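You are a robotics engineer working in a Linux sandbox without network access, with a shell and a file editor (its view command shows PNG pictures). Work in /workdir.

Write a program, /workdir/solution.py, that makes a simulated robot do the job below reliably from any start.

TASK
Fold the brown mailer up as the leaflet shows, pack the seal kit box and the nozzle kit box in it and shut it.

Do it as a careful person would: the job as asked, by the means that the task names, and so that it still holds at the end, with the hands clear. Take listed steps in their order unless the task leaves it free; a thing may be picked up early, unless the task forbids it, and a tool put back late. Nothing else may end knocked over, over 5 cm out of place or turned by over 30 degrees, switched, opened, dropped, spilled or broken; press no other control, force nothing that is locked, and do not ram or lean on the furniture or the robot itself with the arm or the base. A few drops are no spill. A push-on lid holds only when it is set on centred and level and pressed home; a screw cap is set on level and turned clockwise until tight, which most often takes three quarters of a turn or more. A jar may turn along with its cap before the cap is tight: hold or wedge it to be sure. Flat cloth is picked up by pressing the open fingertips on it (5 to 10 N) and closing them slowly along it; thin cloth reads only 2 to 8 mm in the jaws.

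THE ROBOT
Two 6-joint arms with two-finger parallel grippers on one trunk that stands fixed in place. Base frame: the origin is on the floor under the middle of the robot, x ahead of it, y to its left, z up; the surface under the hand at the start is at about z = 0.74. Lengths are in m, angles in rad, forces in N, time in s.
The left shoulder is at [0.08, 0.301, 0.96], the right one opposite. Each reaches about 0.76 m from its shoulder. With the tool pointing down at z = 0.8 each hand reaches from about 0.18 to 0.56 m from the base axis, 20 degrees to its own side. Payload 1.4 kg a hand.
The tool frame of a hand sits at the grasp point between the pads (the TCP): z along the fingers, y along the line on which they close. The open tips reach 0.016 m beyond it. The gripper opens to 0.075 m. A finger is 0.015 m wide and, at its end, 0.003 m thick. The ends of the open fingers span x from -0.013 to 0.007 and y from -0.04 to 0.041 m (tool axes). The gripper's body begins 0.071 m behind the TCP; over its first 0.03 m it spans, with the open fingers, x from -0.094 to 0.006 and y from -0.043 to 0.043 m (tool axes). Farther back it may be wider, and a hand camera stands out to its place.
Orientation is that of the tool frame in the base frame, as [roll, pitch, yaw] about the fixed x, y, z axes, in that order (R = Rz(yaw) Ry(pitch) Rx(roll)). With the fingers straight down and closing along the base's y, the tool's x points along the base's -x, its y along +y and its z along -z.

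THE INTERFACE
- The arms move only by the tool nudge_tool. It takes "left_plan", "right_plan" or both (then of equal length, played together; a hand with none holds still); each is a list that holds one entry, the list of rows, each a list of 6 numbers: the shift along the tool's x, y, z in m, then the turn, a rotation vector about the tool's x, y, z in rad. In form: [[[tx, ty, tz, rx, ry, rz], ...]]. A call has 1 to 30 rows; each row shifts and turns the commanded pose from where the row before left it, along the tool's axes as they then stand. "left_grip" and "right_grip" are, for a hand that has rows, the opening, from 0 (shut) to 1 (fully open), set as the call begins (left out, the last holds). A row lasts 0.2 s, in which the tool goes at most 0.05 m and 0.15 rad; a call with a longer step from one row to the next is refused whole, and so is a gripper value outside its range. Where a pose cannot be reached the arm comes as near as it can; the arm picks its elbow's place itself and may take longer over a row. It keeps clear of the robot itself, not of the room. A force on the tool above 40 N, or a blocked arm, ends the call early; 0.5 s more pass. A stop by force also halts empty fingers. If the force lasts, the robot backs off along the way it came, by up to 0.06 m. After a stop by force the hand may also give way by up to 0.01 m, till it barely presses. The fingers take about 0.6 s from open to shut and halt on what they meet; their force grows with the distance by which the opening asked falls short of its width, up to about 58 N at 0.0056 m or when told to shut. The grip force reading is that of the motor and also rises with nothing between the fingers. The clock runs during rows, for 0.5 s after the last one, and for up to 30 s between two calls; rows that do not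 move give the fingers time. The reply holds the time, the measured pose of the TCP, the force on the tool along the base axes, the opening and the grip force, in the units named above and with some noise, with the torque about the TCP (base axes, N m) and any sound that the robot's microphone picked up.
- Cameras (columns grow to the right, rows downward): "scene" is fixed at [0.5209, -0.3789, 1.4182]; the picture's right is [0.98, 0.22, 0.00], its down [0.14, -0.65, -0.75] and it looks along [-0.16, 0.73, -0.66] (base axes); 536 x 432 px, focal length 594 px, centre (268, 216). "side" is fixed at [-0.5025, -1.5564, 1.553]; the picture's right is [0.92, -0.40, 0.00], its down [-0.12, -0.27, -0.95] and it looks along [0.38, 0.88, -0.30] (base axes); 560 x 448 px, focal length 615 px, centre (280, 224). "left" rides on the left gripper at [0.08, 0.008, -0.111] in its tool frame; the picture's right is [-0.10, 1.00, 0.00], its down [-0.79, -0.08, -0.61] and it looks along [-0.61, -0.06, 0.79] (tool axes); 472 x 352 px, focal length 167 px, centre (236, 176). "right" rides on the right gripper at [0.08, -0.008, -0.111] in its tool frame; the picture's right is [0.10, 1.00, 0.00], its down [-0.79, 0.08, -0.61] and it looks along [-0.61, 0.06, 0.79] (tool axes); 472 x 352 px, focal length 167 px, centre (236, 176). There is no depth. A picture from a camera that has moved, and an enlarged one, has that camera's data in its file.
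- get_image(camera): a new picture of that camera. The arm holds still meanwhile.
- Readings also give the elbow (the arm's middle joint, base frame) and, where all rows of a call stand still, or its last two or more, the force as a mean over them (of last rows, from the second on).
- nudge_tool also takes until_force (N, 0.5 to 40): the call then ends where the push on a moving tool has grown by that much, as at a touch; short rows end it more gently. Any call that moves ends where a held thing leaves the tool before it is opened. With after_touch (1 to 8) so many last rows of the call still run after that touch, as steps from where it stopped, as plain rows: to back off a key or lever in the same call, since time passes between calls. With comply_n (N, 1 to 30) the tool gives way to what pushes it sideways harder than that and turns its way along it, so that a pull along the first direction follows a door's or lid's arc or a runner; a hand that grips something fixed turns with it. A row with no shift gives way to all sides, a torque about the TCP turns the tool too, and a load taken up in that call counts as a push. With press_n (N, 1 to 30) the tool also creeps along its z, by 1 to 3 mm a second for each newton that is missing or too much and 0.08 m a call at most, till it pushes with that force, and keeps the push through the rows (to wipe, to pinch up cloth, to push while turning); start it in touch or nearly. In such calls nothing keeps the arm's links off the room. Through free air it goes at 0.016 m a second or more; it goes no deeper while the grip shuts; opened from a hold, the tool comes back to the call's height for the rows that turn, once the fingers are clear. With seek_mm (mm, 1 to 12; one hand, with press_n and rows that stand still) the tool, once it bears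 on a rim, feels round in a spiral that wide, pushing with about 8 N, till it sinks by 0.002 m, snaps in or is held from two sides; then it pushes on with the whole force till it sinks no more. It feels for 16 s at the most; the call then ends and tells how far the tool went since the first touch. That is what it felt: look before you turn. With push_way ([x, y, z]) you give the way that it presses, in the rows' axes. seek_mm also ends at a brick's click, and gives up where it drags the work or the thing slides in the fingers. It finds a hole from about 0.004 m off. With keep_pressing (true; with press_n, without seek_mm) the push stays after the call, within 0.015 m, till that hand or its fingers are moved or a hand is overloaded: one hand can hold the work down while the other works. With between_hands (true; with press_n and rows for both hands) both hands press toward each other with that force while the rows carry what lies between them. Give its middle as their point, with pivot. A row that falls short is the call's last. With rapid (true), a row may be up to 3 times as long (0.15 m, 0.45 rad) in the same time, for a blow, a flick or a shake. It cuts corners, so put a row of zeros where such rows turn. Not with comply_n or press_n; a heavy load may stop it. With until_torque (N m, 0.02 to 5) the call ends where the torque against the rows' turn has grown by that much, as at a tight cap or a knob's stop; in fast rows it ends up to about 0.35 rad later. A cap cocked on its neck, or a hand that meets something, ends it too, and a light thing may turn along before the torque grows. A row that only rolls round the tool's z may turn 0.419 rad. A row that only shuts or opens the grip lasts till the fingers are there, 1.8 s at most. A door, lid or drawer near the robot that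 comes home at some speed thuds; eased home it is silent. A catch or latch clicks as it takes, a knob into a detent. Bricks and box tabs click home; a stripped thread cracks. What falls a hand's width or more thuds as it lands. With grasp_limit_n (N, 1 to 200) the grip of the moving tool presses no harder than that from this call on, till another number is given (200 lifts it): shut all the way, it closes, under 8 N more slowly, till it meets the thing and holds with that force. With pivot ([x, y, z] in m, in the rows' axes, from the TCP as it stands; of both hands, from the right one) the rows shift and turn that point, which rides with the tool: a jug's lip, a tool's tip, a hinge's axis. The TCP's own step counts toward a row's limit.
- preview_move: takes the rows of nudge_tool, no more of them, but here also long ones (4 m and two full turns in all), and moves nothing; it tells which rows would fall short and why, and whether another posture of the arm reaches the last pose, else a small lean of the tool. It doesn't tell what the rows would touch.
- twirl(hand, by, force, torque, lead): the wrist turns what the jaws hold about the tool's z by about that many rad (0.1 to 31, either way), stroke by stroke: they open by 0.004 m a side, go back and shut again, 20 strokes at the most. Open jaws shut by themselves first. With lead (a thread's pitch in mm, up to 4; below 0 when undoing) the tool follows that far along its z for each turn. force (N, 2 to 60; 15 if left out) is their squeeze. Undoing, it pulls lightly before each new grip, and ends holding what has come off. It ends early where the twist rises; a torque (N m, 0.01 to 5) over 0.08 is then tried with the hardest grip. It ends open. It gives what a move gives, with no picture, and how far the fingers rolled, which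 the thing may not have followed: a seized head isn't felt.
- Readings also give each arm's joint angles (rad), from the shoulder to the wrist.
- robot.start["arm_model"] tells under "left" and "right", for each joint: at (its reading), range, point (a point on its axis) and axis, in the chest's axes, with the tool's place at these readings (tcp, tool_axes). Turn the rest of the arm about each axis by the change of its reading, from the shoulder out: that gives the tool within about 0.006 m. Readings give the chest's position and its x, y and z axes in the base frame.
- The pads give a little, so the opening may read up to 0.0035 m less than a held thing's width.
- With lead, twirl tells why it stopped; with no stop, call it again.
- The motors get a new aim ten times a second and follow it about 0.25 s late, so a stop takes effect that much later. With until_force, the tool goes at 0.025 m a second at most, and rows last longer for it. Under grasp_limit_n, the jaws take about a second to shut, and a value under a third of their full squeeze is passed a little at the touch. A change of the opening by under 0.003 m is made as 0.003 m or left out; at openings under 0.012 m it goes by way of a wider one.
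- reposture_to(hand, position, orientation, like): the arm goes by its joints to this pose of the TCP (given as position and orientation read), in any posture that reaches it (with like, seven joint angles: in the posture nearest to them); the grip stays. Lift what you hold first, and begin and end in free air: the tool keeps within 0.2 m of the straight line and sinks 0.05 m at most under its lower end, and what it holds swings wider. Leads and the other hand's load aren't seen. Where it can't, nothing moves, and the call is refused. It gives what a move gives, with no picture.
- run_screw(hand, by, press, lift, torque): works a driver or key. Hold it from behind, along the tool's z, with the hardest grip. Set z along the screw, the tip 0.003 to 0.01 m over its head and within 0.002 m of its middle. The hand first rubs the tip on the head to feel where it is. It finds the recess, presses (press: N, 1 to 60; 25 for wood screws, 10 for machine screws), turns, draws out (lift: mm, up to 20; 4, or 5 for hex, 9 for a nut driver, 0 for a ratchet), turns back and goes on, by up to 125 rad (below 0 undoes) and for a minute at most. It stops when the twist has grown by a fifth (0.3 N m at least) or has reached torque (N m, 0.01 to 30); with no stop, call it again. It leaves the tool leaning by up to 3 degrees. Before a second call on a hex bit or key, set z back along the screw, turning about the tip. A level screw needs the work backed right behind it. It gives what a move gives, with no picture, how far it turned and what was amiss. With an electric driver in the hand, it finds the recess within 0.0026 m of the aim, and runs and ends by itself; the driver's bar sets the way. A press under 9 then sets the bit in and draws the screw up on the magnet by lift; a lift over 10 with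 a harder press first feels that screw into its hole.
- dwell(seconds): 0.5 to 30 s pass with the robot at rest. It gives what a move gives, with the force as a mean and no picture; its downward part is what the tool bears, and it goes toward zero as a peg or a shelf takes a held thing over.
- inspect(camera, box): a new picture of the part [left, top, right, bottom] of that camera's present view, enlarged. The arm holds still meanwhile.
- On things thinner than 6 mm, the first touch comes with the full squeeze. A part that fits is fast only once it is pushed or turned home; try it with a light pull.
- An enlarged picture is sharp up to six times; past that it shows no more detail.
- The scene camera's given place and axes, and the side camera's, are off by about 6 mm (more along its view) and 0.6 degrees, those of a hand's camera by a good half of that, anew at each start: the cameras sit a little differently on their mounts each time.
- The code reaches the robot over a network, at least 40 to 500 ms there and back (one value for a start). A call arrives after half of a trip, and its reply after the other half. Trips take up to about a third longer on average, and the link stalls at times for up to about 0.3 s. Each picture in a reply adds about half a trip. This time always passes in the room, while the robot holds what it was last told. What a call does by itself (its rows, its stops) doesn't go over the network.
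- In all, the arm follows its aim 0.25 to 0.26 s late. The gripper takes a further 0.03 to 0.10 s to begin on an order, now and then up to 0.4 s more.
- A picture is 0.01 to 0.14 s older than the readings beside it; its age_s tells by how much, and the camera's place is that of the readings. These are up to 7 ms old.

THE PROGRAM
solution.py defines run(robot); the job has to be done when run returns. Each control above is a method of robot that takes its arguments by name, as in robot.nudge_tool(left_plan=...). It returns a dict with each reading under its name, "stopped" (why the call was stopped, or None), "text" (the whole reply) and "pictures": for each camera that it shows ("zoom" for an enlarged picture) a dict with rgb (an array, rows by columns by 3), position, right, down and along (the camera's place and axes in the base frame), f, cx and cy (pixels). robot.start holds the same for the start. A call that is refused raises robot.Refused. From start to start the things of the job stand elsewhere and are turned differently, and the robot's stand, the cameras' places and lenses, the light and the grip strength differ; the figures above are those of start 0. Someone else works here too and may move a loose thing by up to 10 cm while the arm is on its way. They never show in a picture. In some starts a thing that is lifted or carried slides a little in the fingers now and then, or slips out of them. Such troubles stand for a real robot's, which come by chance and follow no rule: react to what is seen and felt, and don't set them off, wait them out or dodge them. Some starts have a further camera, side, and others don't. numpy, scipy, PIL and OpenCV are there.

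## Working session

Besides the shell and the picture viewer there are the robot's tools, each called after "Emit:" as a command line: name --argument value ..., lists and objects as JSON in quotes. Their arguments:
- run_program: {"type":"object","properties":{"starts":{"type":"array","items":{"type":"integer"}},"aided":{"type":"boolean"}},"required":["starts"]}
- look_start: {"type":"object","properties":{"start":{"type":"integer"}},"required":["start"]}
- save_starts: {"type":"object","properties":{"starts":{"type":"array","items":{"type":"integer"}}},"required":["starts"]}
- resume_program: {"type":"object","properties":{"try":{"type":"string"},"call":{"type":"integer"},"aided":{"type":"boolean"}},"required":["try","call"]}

Start 0 reads:
time: 0.0
left_position: [0.2873, 0.3098, 1.0308]
left_orientation: [-3.136, 0.002, 3.135]
left_contact_force: [0.4, -0.3, -0.1]
left_moment: [0.0, -0.02, -0.02]
left_gripper_width: 0.0749
left_grasp_force: 0.0
left_joint angles: [-0.038, 0.012, 0.0, 1.611, 1.517, 1.566, -0.045]
left_elbow: [0.0829, 0.3011, 1.2241]
right_position: [0.2703, 0.0437, 0.9717]
right_orientation: [-3.141, 0.007, -3.136]
right_contact_force: [-1.1, -0.4, 0.5]
right_moment: [0.02, 0.01, 0.02]
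right_gripper_width: 0.0749
right_grasp_force: 0.2
right_joint angles: [0.935, 0.641, 0.0, 1.009, 1.489, 1.576, 0.932]
right_elbow: [0.165, -0.1571, 1.1721]
chest position: [-0.0001, -0.0, 0.96]
chest axes: [[1.0, 0.0, 0.0], [0.0, 1.0, 0.0], [0.0, 0.0, 1.0]]
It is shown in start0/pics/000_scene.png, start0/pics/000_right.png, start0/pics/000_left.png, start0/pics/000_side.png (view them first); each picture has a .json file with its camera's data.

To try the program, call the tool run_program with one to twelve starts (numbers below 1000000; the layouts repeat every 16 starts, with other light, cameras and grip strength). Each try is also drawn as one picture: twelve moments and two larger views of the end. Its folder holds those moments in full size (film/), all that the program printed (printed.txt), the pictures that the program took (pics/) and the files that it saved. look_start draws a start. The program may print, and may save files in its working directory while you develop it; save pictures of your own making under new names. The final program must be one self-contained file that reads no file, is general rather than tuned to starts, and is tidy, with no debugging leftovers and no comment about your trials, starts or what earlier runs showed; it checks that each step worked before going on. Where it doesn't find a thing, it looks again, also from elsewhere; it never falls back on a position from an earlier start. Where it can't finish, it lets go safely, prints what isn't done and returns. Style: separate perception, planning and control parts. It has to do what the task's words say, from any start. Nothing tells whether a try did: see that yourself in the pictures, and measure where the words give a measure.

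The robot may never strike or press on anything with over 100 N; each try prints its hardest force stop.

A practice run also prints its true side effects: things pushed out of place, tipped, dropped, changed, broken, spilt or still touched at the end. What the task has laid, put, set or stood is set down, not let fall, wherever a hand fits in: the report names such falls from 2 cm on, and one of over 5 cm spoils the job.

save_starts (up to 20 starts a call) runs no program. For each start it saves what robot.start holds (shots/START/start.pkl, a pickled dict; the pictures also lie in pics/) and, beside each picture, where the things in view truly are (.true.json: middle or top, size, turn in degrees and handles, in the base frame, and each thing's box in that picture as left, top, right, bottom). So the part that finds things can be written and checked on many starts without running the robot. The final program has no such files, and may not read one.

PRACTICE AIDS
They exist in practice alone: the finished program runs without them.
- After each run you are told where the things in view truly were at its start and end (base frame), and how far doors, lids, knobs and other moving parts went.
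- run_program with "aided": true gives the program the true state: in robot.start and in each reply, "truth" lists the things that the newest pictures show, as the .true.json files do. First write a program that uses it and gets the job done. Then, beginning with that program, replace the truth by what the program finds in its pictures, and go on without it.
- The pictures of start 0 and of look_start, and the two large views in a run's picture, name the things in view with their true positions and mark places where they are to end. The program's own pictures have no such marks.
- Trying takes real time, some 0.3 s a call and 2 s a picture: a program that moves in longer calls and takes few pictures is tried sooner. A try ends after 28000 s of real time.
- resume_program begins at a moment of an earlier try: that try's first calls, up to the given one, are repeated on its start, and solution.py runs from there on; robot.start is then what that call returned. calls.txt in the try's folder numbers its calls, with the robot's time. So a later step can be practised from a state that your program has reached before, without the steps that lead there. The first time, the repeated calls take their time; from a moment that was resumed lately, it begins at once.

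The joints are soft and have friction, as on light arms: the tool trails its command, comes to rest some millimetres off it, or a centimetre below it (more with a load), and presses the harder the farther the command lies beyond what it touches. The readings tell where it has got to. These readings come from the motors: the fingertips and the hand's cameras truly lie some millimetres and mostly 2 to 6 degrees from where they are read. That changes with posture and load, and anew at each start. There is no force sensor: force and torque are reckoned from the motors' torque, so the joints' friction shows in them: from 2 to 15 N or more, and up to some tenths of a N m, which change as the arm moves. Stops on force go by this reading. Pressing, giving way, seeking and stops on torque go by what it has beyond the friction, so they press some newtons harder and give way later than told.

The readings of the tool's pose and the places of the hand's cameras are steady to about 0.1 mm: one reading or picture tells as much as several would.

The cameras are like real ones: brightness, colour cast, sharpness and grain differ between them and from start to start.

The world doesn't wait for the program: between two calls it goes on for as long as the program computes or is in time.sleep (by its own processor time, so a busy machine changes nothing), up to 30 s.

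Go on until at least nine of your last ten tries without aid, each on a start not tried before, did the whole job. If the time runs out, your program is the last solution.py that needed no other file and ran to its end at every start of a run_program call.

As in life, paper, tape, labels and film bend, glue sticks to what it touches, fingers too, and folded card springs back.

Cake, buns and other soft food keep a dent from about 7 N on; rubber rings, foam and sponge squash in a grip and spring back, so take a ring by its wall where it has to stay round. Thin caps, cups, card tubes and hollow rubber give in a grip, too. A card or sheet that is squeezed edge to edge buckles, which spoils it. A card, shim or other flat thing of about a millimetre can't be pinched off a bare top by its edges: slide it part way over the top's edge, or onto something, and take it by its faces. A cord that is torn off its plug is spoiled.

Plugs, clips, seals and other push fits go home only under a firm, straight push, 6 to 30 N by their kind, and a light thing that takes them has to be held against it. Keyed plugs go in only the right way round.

```bash
cd /workdir; ls -laR . | head -50; nproc; free -g; python3 -c "import sys, numpy, scipy, cv2, PIL; print(sys.version, numpy.__version__, scipy.__version__, cv2.__version__, PIL.__version__)"; pip list 2>/dev/null
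```

```text
.:
total 16
drwxr-xr-x  4 agent agent 4096 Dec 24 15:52 .
drwxr-xr-x 22 root  root  4096 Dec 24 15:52 ..
drwxr-xr-x  2 agent agent 4096 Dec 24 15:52 pics
drwxr-xr-x  3 agent agent 4096 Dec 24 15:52 start0

./pics:
total 8
drwxr-xr-x 2 agent agent 4096 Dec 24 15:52 .
drwxr-xr-x 4 agent agent 4096 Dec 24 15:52 ..

./start0:
total 12
drwxr-xr-x 3 agent agent 4096 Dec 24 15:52 .
drwxr-xr-x 4 agent agent 4096 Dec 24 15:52 ..
drwxr-xr-x 2 agent agent 4096 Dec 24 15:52 pics

./start0/pics:
total 1288
drwxr-xr-x 2 agent agent   4096 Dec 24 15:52 .
drwxr-xr-x 3 agent agent   4096 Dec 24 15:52 ..
-rw-r--r-- 1 agent agent    200 Jan  1  1970 000_left.json
-rw-r--r-- 1 agent agent 271194 Jan  1  1970 000_left.png
-rw-r--r-- 1 agent agent    196 Jan  1  1970 000_right.json
-rw-r--r-- 1 agent agent 267960 Jan  1  1970 000_right.png
-rw-r--r-- 1 agent agent    194 Jan  1  1970 000_scene.json
-rw-r--r-- 1 agent agent 377403 Jan  1  1970 000_scene.png
-rw-r--r-- 1 agent agent    198 Jan  1  1970 000_side.json
-rw-r--r-- 1 agent agent 366762 Jan  1  1970 000_side.png
2
               total        used        free      shared  buff/cache   available
Mem:               3           0           3           0           0           3
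Swap:              0           0           0
3.13.15 (main, Aug  5 2026, 12:25:43) [GCC 15.3.0] 2.3.5 1.16.1 4.12.0 12.3.0
```

View /workdir/start0/pics/000_scene.png

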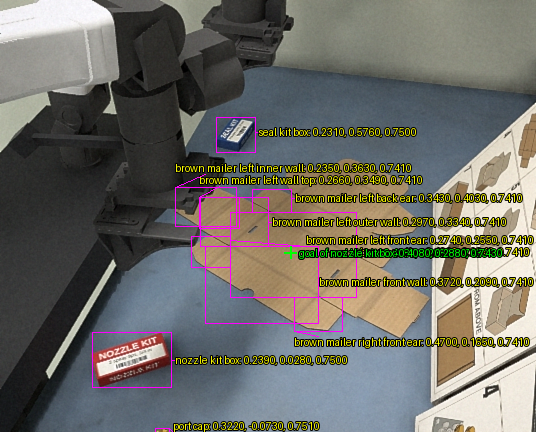

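View /workdir/start0/pics/000_right.png

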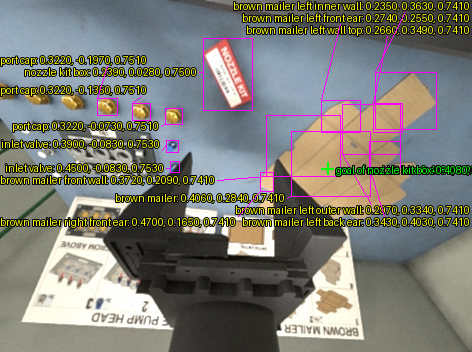

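View /workdir/start0/pics/000_left.png

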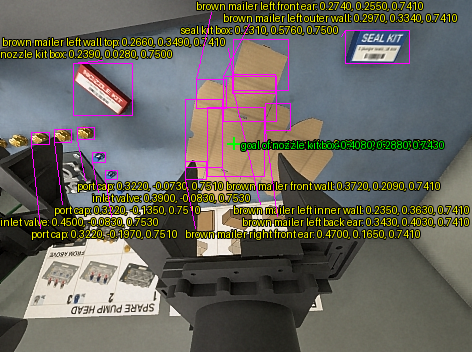

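View /workdir/start0/pics/000_side.png

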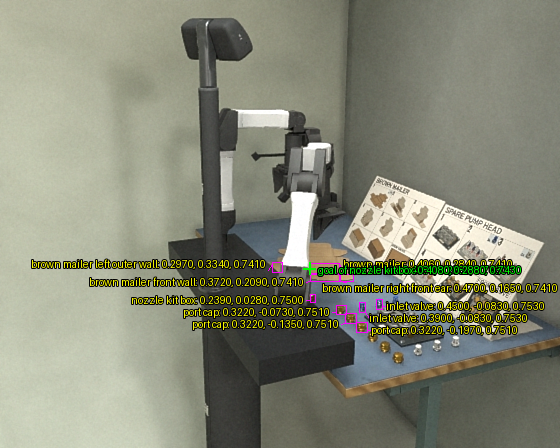

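Emit:
save_starts --starts '[0,1,2,3,4,5,6,7,8,9,10,11,12,13,14,15]'

```text
shots/0: start.pkl, pics/000_scene.true.json, pics/000_right.true.json, pics/000_left.true.json, pics/000_side.true.json
shots/1: start.pkl, pics/000_scene.true.json, pics/000_right.true.json, pics/000_left.true.json, pics/000_side.true.json
shots/2: start.pkl, pics/000_scene.true.json, pics/000_right.true.json, pics/000_left.true.json, pics/000_side.true.json
shots/3: start.pkl, pics/000_scene.true.json, pics/000_right.true.json, pics/000_left.true.json, pics/000_side.true.json
shots/4: start.pkl, pics/000_scene.true.json, pics/000_right.true.json, pics/000_left.true.json, pics/000_side.true.json
shots/5: start.pkl, pics/000_scene.true.json, pics/000_right.true.json, pics/000_left.true.json, pics/000_side.true.json
shots/6: start.pkl, pics/000_scene.true.json, pics/000_right.true.json, pics/000_left.true.json, pics/000_side.true.json
shots/7: start.pkl, pics/000_scene.true.json, pics/000_right.true.json, pics/000_left.true.json, pics/000_side.true.json
shots/8: start.pkl, pics/000_scene.true.json, pics/000_right.true.json, pics/000_left.true.json, pics/000_side.true.json
shots/9: start.pkl, pics/000_scene.true.json, pics/000_right.true.json, pics/000_left.true.json, pics/000_side.true.json
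shots/10: start.pkl, pics/000_scene.true.json, pics/000_right.true.json, pics/000_left.true.json, pics/000_side.true.json
shots/11: start.pkl, pics/000_scene.true.json, pics/000_right.true.json, pics/000_left.true.json, pics/000_side.true.json
shots/12: start.pkl, pics/000_scene.true.json, pics/000_right.true.json, pics/000_left.true.json, pics/000_side.true.json
shots/13: start.pkl, pics/000_scene.true.json, pics/000_right.true.json, pics/000_left.true.json, pics/000_side.true.json
shots/14: start.pkl, pics/000_scene.true.json, pics/000_right.true.json, pics/000_left.true.json, pics/000_side.true.json
shots/15: start.pkl, pics/000_scene.true.json, pics/000_right.true.json, pics/000_left.true.json, pics/000_side.true.json
```

```bash
cd /workdir; cat start0/pics/*.json
```

```text
{"position": [0.2065, 0.3189, 1.1413], "right": [0.1054, 0.9944, -0.0058], "down": [0.7849, -0.0796, 0.6144], "along": [0.6106, -0.0693, -0.7889], "f": 167.2, "cx": 236.0, "cy": 176.0, "age_s": 0.022}{"position": [0.1889, 0.0348, 1.0815], "right": [-0.1009, 0.9949, -0.0015], "down": [0.7828, 0.0804, 0.617], "along": [0.614, 0.0611, -0.787], "f": 167.2, "cx": 236.0, "cy": 176.0, "age_s": 0.042}{"position": [0.5209, -0.3789, 1.4182], "right": [0.9757, 0.219, 0.0], "down": [0.145, -0.646, -0.7495], "along": [-0.1641, 0.7313, -0.662], "f": 593.5, "cx": 268.0, "cy": 216.0, "age_s": 0.102}{"position": [-0.5025, -1.5564, 1.553], "right": [0.9184, -0.3957, 0.0], "down": [-0.1181, -0.274, -0.9544], "along": [0.3777, 0.8765, -0.2984], "f": 615.4, "cx": 280.0, "cy": 224.0, "age_s": 0.094}
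```

```bash
cd /workdir; ls shots/0/pics; cat shots/0/pics/000_left.true.json; python3 -c "
import pickle
s=pickle.load(open('shots/0/start.pkl','rb'))
for k,v in s.items():
    if k=='pictures': print({c:{a:(b.shape if hasattr(b,'shape') and b.ndim>1 else b) for a,b in p.items()} for c,p in v.items()})
    else: print(k,':',v)
"
```

```text
000_left.json
000_left.png
000_left.true.json
000_right.json
000_right.png
000_right.true.json
000_scene.json
000_scene.png
000_scene.true.json
000_side.json
000_side.png
000_side.true.json
{"time_s": 0.0, "things": [{"name": "brown mailer", "centre": [0.406, 0.284, 0.741], "size": [0.176, 0.103, 0.003], "yaw": -25.0, "tilt": 0, "foot_top_z": [0.74, 0.743], "box": [207, 107, 264, 176]}, {"name": "seal kit box", "centre": [0.231, 0.576, 0.75], "size": [0.085, 0.048, 0.02], "yaw": 82.0, "tilt": 0, "foot_top_z": [0.74, 0.76], "box": [345, 30, 409, 63]}, {"name": "brown mailer inside", "top": [0.408, 0.288, 0.743], "size": [0.132, 0.076], "yaw": -25.0}, {"name": "nozzle kit box", "centre": [0.239, 0.028, 0.75], "size": [0.095, 0.042, 0.02], "yaw": 35.0, "tilt": 0, "foot_top_z": [0.74, 0.76], "box": [73, 63, 132, 115]}, {"name": "port cap", "centre": [0.322, -0.073, 0.751], "size": [0.03, 0.03, 0.022], "yaw": -90.0, "tilt": 0, "foot_top_z": [0.74, 0.762], "box": [77, 127, 94, 139]}, {"name": "inlet valve", "centre": [0.39, -0.083, 0.753], "size": [0.02, 0.02, 0.026], "yaw": -90.0, "tilt": 0, "foot_top_z": [0.74, 0.766], "box": [92, 152, 105, 162]}, {"name": "port cap", "centre": [0.322, -0.135, 0.751], "size": [0.03, 0.03, 0.022], "yaw": -90.0, "tilt": 0, "foot_top_z": [0.74, 0.762], "box": [54, 129, 71, 142]}, {"name": "brown mailer left outer wall", "centre": [0.297, 0.334, 0.741], "moves": "turns", "axis": [0.42, 0.91, 0.0], "pivot":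 [0.326, 0.321, 0.741], "now": -0.0, "shut_open": [90.0, 0.0], "box": [223, 76, 276, 121]}, {"name": "brown mailer left wall top", "centre": [0.266, 0.349, 0.741], "moves": "turns", "axis": [0.42, 0.91, 0.0], "pivot": [0.269, 0.347, 0.741], "now": -0.0, "shut_open": [90.0, 0.0], "box": [232, 74, 275, 93]}, {"name": "brown mailer left front ear", "centre": [0.274, 0.255, 0.741], "handles": [[0.261, 0.266, 0.741]], "moves": "turns", "axis": [0.42, 0.91, 0.0], "pivot": [0.294, 0.244, 0.741], "now": -0.0, "shut_open": [90.0, 0.0], "box": [196, 79, 226, 108]}, {"name": "brown mailer front wall", "centre": [0.372, 0.209, 0.741], "moves": "turns", "axis": [-0.91, 0.42, 0.0], "pivot": [0.385, 0.237, 0.741], "now": 0.0, "shut_open": [90.0, 0.0], "box": [185, 99, 222, 167]}, {"name": "brown mailer left inner wall", "centre": [0.235, 0.363, 0.741], "handles": [[0.214, 0.373, 0.741]], "moves": "turns", "axis": [0.42, 0.91, 0.0], "pivot": [0.263, 0.35, 0.741], "now": -0.0, "shut_open": [90.0, 0.0], "box": [233, 39, 288, 90]}, {"name": "brown mailer left back ear", "centre": [0.343, 0.403, 0.741], "handles": [[0.326, 0.407, 0.741]], "moves": "turns", "axis": [0.42, 0.91, 0.0], "pivot": [0.364, 0.396, 0.741], "now": 0.0, "shut_open": [90.0, 0.0], "box": [265, 103, 290, 130]}, {"name": "inlet valve", "centre": [0.45, -0.083, 0.753], "size": [0.02, 0.02, 0.026], "yaw": -65.0, "tilt": 0, "foot_top_z": [0.74, 0.766], "box": [105, 170, 117, 179]}, {"name": "brown mailer right front ear", "centre": [0.47, 0.165, 0.741], "handles": [[0.487, 0.161, 0.741]], "moves": "turns", "axis": [-0.42, -0.91, 0.0], "pivot": [0.448, 0.172, 0.741], "now": -0.0, "shut_open": [90.0, 0.0], "box": [185, 161, 206, 179]}, {"name": "port cap", "centre": [0.322, -0.197, 0.751], "size": [0.03, 0.03, 0.022], "yaw": -90.0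, "tilt": 0, "foot_top_z": [0.74, 0.762], "box": [31, 132, 49, 144]}]}stopped : None
text : time: 0.0
left_position: [0.2873, 0.3098, 1.0308]
left_orientation: [-3.136, 0.002, 3.135]
left_contact_force: [0.4, -0.3, -0.1]
left_moment: [0.0, -0.02, -0.02]
left_gripper_width: 0.0749
left_grasp_force: 0.0
left_joint angles: [-0.038, 0.012, 0.0, 1.611, 1.517, 1.566, -0.045]
left_elbow: [0.0829, 0.3011, 1.2241]
right_position: [0.2703, 0.0437, 0.9717]
right_orientation: [-3.141, 0.007, -3.136]
right_contact_force: [-1.1, -0.4, 0.5]
right_moment: [0.02, 0.01, 0.02]
right_gripper_width: 0.0749
right_grasp_force: 0.2
right_joint angles: [0.935, 0.641, 0.0, 1.009, 1.489, 1.576, 0.932]
right_elbow: [0.165, -0.1571, 1.1721]
chest position: [-0.0001, -0.0, 0.96]
chest axes: [[1.0, 0.0, 0.0], [0.0, 1.0, 0.0], [0.0, 0.0, 1.0]]
time : 0.0
left_position : [0.2873, 0.3098, 1.0308]
left_orientation : [-3.136, 0.002, 3.135]
left_contact_force : [0.4, -0.3, -0.1]
left_moment : [0.0, -0.02, -0.02]
left_gripper_width : 0.0749
left_grasp_force : 0.0
left_joint angles : [-0.038, 0.012, 0.0, 1.611, 1.517, 1.566, -0.045]
left_elbow : [0.0829, 0.3011, 1.2241]
right_position : [0.2703, 0.0437, 0.9717]
right_orientation : [-3.141, 0.007, -3.136]
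right_contact_force : [-1.1, -0.4, 0.5]
right_moment : [0.02, 0.01, 0.02]
right_gripper_width : 0.0749
right_grasp_force : 0.2
right_joint angles : [0.935, 0.641, 0.0, 1.009, 1.489, 1.576, 0.932]
right_elbow : [0.165, -0.1571, 1.1721]
chest position : [-0.0001, -0.0, 0.96]
chest axes : [[1.0, 0.0, 0.0], [0.0, 1.0, 0.0], [0.0, 0.0, 1.0]]
{'scene': {'position': array([ 0.5209, -0.3789,  1.4182]), 'right': array([0.9757, 0.219 , 0.    ]), 'down': array([ 0.145 , -0.646 , -0.7495]), 'along': array([-0.1641,  0.7313, -0.662 ]), 'f': 593.5, 'cx': 268.0, 'cy': 216.0, 'age_s': 0.102, 'rgb': (432, 536, 3)}, 'right': {'position': array([0.1889, 0.0348, 1.0815]), 'right': array([-0.1009,  0.9949, -0.0015]), 'down': array([0.7828, 0.0804, 0.617 ]), 'along': array([ 0.614 ,  0.0611, -0.787 ]), 'f': 167.2, 'cx': 236.0, 'cy': 176.0, 'age_s': 0.042, 'rgb': (352, 472, 3)}, 'left': {'position': array([0.2065, 0.3189, 1.1413]), 'right': array([ 0.1054,  0.9944, -0.0058]), 'down': array([ 0.7849, -0.0796,  0.6144]), 'along': array([ 0.6106, -0.0693, -0.7889]), 'f': 167.2, 'cx': 236.0, 'cy': 176.0, 'age_s': 0.022, 'rgb': (352, 472, 3)}, 'side': {'position': array([-0.5025, -1.5564,  1.553 ]), 'right': array([ 0.9184, -0.3957,  0.    ]), 'down': array([-0.1181, -0.274 , -0.9544]), 'along': array([ 0.3777,  0.8765, -0.2984]), 'f': 615.4, 'cx': 280.0, 'cy': 224.0, 'age_s': 0.094, 'rgb': (448, 560, 3)}}
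arm_model : {'left': {'at': [-0.03822, 0.01169, 0.0, 1.61094, 1.51687, 1.56539, -0.04468], 'range': [[-2.58309, 3.01942], [-1.53589, 2.05949], [0.0, 0.0], [0.03491, 3.05433], [-1.53589, 1.53589], [0.03491, 3.10669], [-2.05949, 2.05949]], 'point': [[0.06, 0.3, -0.0409], [0.08, 0.3007, 0.0], [0.08, 0.3007, 0.0], [0.0831, 0.3009, 0.264], [0.3307, 0.3103, 0.3112], [0.3703, 0.3119, 0.2373], [0.3309, 0.3102, 0.2019]], 'axis': [[0.0, 0.0, -1.0], [-0.0382, 0.9993, 0.0], [0.0, 0.0, 0.0], [-0.0382, 0.9993, 0.0], [-0.0382, 0.9993, 0.0], [0.9993, 0.0382, 0.0021], [-0.0023, 0.0053, 1.0]], 'slides': [False, False, False, False, False, False, False], 'tcp': [0.2872, 0.3098, 0.0708], 'tool_axes': [[-1.0, 0.0066, -0.0023], [0.0066, 1.0, -0.0052], [0.0023, -0.0053, -1.0]]}, 'right': {'at': [0.93585, 0.64088, 0.0, 1.00828, 1.48877, 1.57603, 0.93113], 'range': [[-2.58309, 3.01942], [-1.53589, 2.05949], [0.0, 0.0], [0.03491, 3.05433], [-1.53589, 1.53589], [0.03491, 3.10669], [-2.05949, 2.05949]], 'point': [[0.06, -0.3, -0.0409], [0.0718, -0.2839, 0.0], [0.0718, -0.2839, 0.0], [0.1655, -0.1568, 0.2116], [0.3131, 0.0436, 0.2523], [0.3368, 0.0756, 0.1784], [0.3136, 0.0438, 0.143]], 'axis': [[0.0, 0.0, 1.0], [-0.8051, 0.5932, 0.0], [0.0, 0.0, 0.0], [-0.8051, 0.5932, 0.0], [-0.8051, 0.5932, 0.0], [-0.5932, -0.8051, -0.0037], [0.0064, -0.0002, -1.0]], 'slides': [False, False, False, False, False, False, False], 'tcp': [0.2704, 0.0436, 0.0117], 'tool_axes': [[-1.0, -0.0046, -0.0064], [-0.0046, 1.0, -0.0002], [0.0064, -0.0002, -1.0]]}}
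```

```bash
cd /workdir; mkdir -p w; python3 -c "
import pickle, numpy as np, cv2
from PIL import Image
for cam in ['scene','left','right','side']:
    ims=[]
    for i in range(16):
        s=pickle.load(open(f'shots/{i}/start.pkl','rb'))
        p=s['pictures'].get(cam)
        if p is None: im=np.zeros((352,472,3),np.uint8)
        else:
            im=p['rgb'].copy(); print(i,cam,im.shape,p['f'],np.round(p['position'],3))
        im=cv2.resize(im,(472,352),interpolation=cv2.INTER_AREA)
        cv2.putText(im,str(i),(5,20),0,0.7,(255,255,0),2)
        ims.append(im)
    Image.fromarray(np.vstack([np.hstack(ims[r*4:r*4+4]) for r in range(4)])).save(f'w/all_{cam}.png')
"
```

```text
0 scene (432, 536, 3) 593.5 [ 0.521 -0.379  1.418]
1 scene (432, 536, 3) 593.5 [0.158 0.244 1.724]
2 scene (432, 536, 3) 539.5 [0.021 0.101 1.67 ]
3 scene (432, 536, 3) 497.7 [0.409 0.197 1.776]
4 scene (432, 536, 3) 338.7 [ 0.199 -0.17   1.851]
5 scene (432, 536, 3) 488.8 [0.4   0.022 1.849]
6 scene (432, 536, 3) 427.8 [ 0.318 -0.175  1.721]
7 scene (432, 536, 3) 397.8 [0.348 0.043 1.823]
8 scene (432, 536, 3) 593.5 [0.453 0.435 1.997]
9 scene (432, 536, 3) 549.0 [0.104 0.225 1.73 ]
10 scene (432, 536, 3) 593.5 [0.335 0.394 2.081]
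11 scene (432, 536, 3) 593.5 [-1.000e-03  1.400e-01  2.128e+00]
12 scene (432, 536, 3) 415.3 [0.255 0.107 1.865]
13 scene (432, 536, 3) 465.5 [0.238 0.078 1.803]
14 scene (432, 536, 3) 349.4 [0.246 0.169 1.766]
15 scene (432, 536, 3) 481.2 [0.047 0.07  1.807]
0 left (352, 472, 3) 167.2 [0.206 0.319 1.141]
1 left (352, 472, 3) 167.2 [0.207 0.428 1.093]
2 left (352, 472, 3) 167.2 [0.204 0.414 1.1  ]
3 left (352, 472, 3) 167.2 [0.216 0.412 1.098]
4 left (352, 472, 3) 167.2 [0.219 0.427 1.132]
5 left (352, 472, 3) 167.2 [0.23  0.38  1.061]
6 left (352, 472, 3) 167.2 [ 0.189 -0.015  1.066]
7 left (352, 472, 3) 167.2 [0.208 0.427 1.084]
8 left (352, 472, 3) 167.2 [0.188 0.062 1.061]
9 left (352, 472, 3) 167.2 [0.212 0.427 1.063]
10 left (352, 472, 3) 167.2 [0.202 0.44  1.115]
11 left (352, 472, 3) 167.2 [0.293 0.461 1.059]
12 left (352, 472, 3) 167.2 [0.278 0.49  1.061]
13 left (352, 472, 3) 167.2 [0.289 0.465 1.061]
14 left (352, 472, 3) 167.2 [0.232 0.374 1.058]
15 left (352, 472, 3) 167.2 [0.213 0.424 1.064]
0 right (352, 472, 3) 167.2 [0.189 0.035 1.082]
1 right (352, 472, 3) 167.2 [ 0.202 -0.185  1.132]
2 right (352, 472, 3) 167.2 [ 0.19  -0.007  1.065]
3 right (352, 472, 3) 167.2 [ 0.237 -0.243  1.126]
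4 right (352, 472, 3) 167.2 [ 0.236 -0.354  1.06 ]
5 right (352, 472, 3) 167.2 [ 0.234 -0.352  1.119]
6 right (352, 472, 3) 167.2 [ 0.244 -0.404  1.063]
7 right (352, 472, 3) 167.2 [ 0.212 -0.17   1.088]
8 right (352, 472, 3) 167.2 [ 0.251 -0.224  1.062]
9 right (352, 472, 3) 167.2 [ 0.232 -0.249  1.064]
10 right (352, 472, 3) 167.2 [ 0.298 -0.22   1.062]
11 right (352, 472, 3) 167.2 [ 0.273 -0.303  1.086]
12 right (352, 472, 3) 167.2 [ 0.157 -0.497  1.114]
13 right (352, 472, 3) 167.2 [ 0.233 -0.247  1.13 ]
14 right (352, 472, 3) 167.2 [ 0.192 -0.295  1.061]
15 right (352, 472, 3) 167.2 [ 0.193 -0.585  1.063]
0 side (448, 560, 3) 615.4 [-0.502 -1.556  1.553]
1 side (448, 560, 3) 615.4 [-0.419 -0.114  1.217]
2 side (448, 560, 3) 615.4 [ 0.166 -0.586  1.187]
3 side (448, 560, 3) 615.4 [ 0.146 -0.867  1.168]
4 side (448, 560, 3) 615.4 [-0.195 -1.51   1.164]
5 side (448, 560, 3) 502.8 [-0.238 -0.752  1.18 ]
6 side (448, 560, 3) 615.4 [-0.279 -0.275  1.24 ]
7 side (448, 560, 3) 528.7 [ 0.019 -0.825  1.21 ]
8 side (448, 560, 3) 593.4 [ 0.137 -0.768  1.184]
9 side (448, 560, 3) 615.4 [ 0.086 -0.848  1.052]
10 side (448, 560, 3) 601.6 [ 0.204 -0.767  1.205]
11 side (448, 560, 3) 615.4 [-0.378 -1.017  1.245]
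12 side (448, 560, 3) 615.4 [-0.036 -0.881  1.185]
13 side (448, 560, 3) 615.4 [-0.054 -1.113  1.266]
14 side (448, 560, 3) 589.2 [ 0.035 -0.88   1.155]
15 side (448, 560, 3) 403.3 [-0.483 -0.268  1.298]
```

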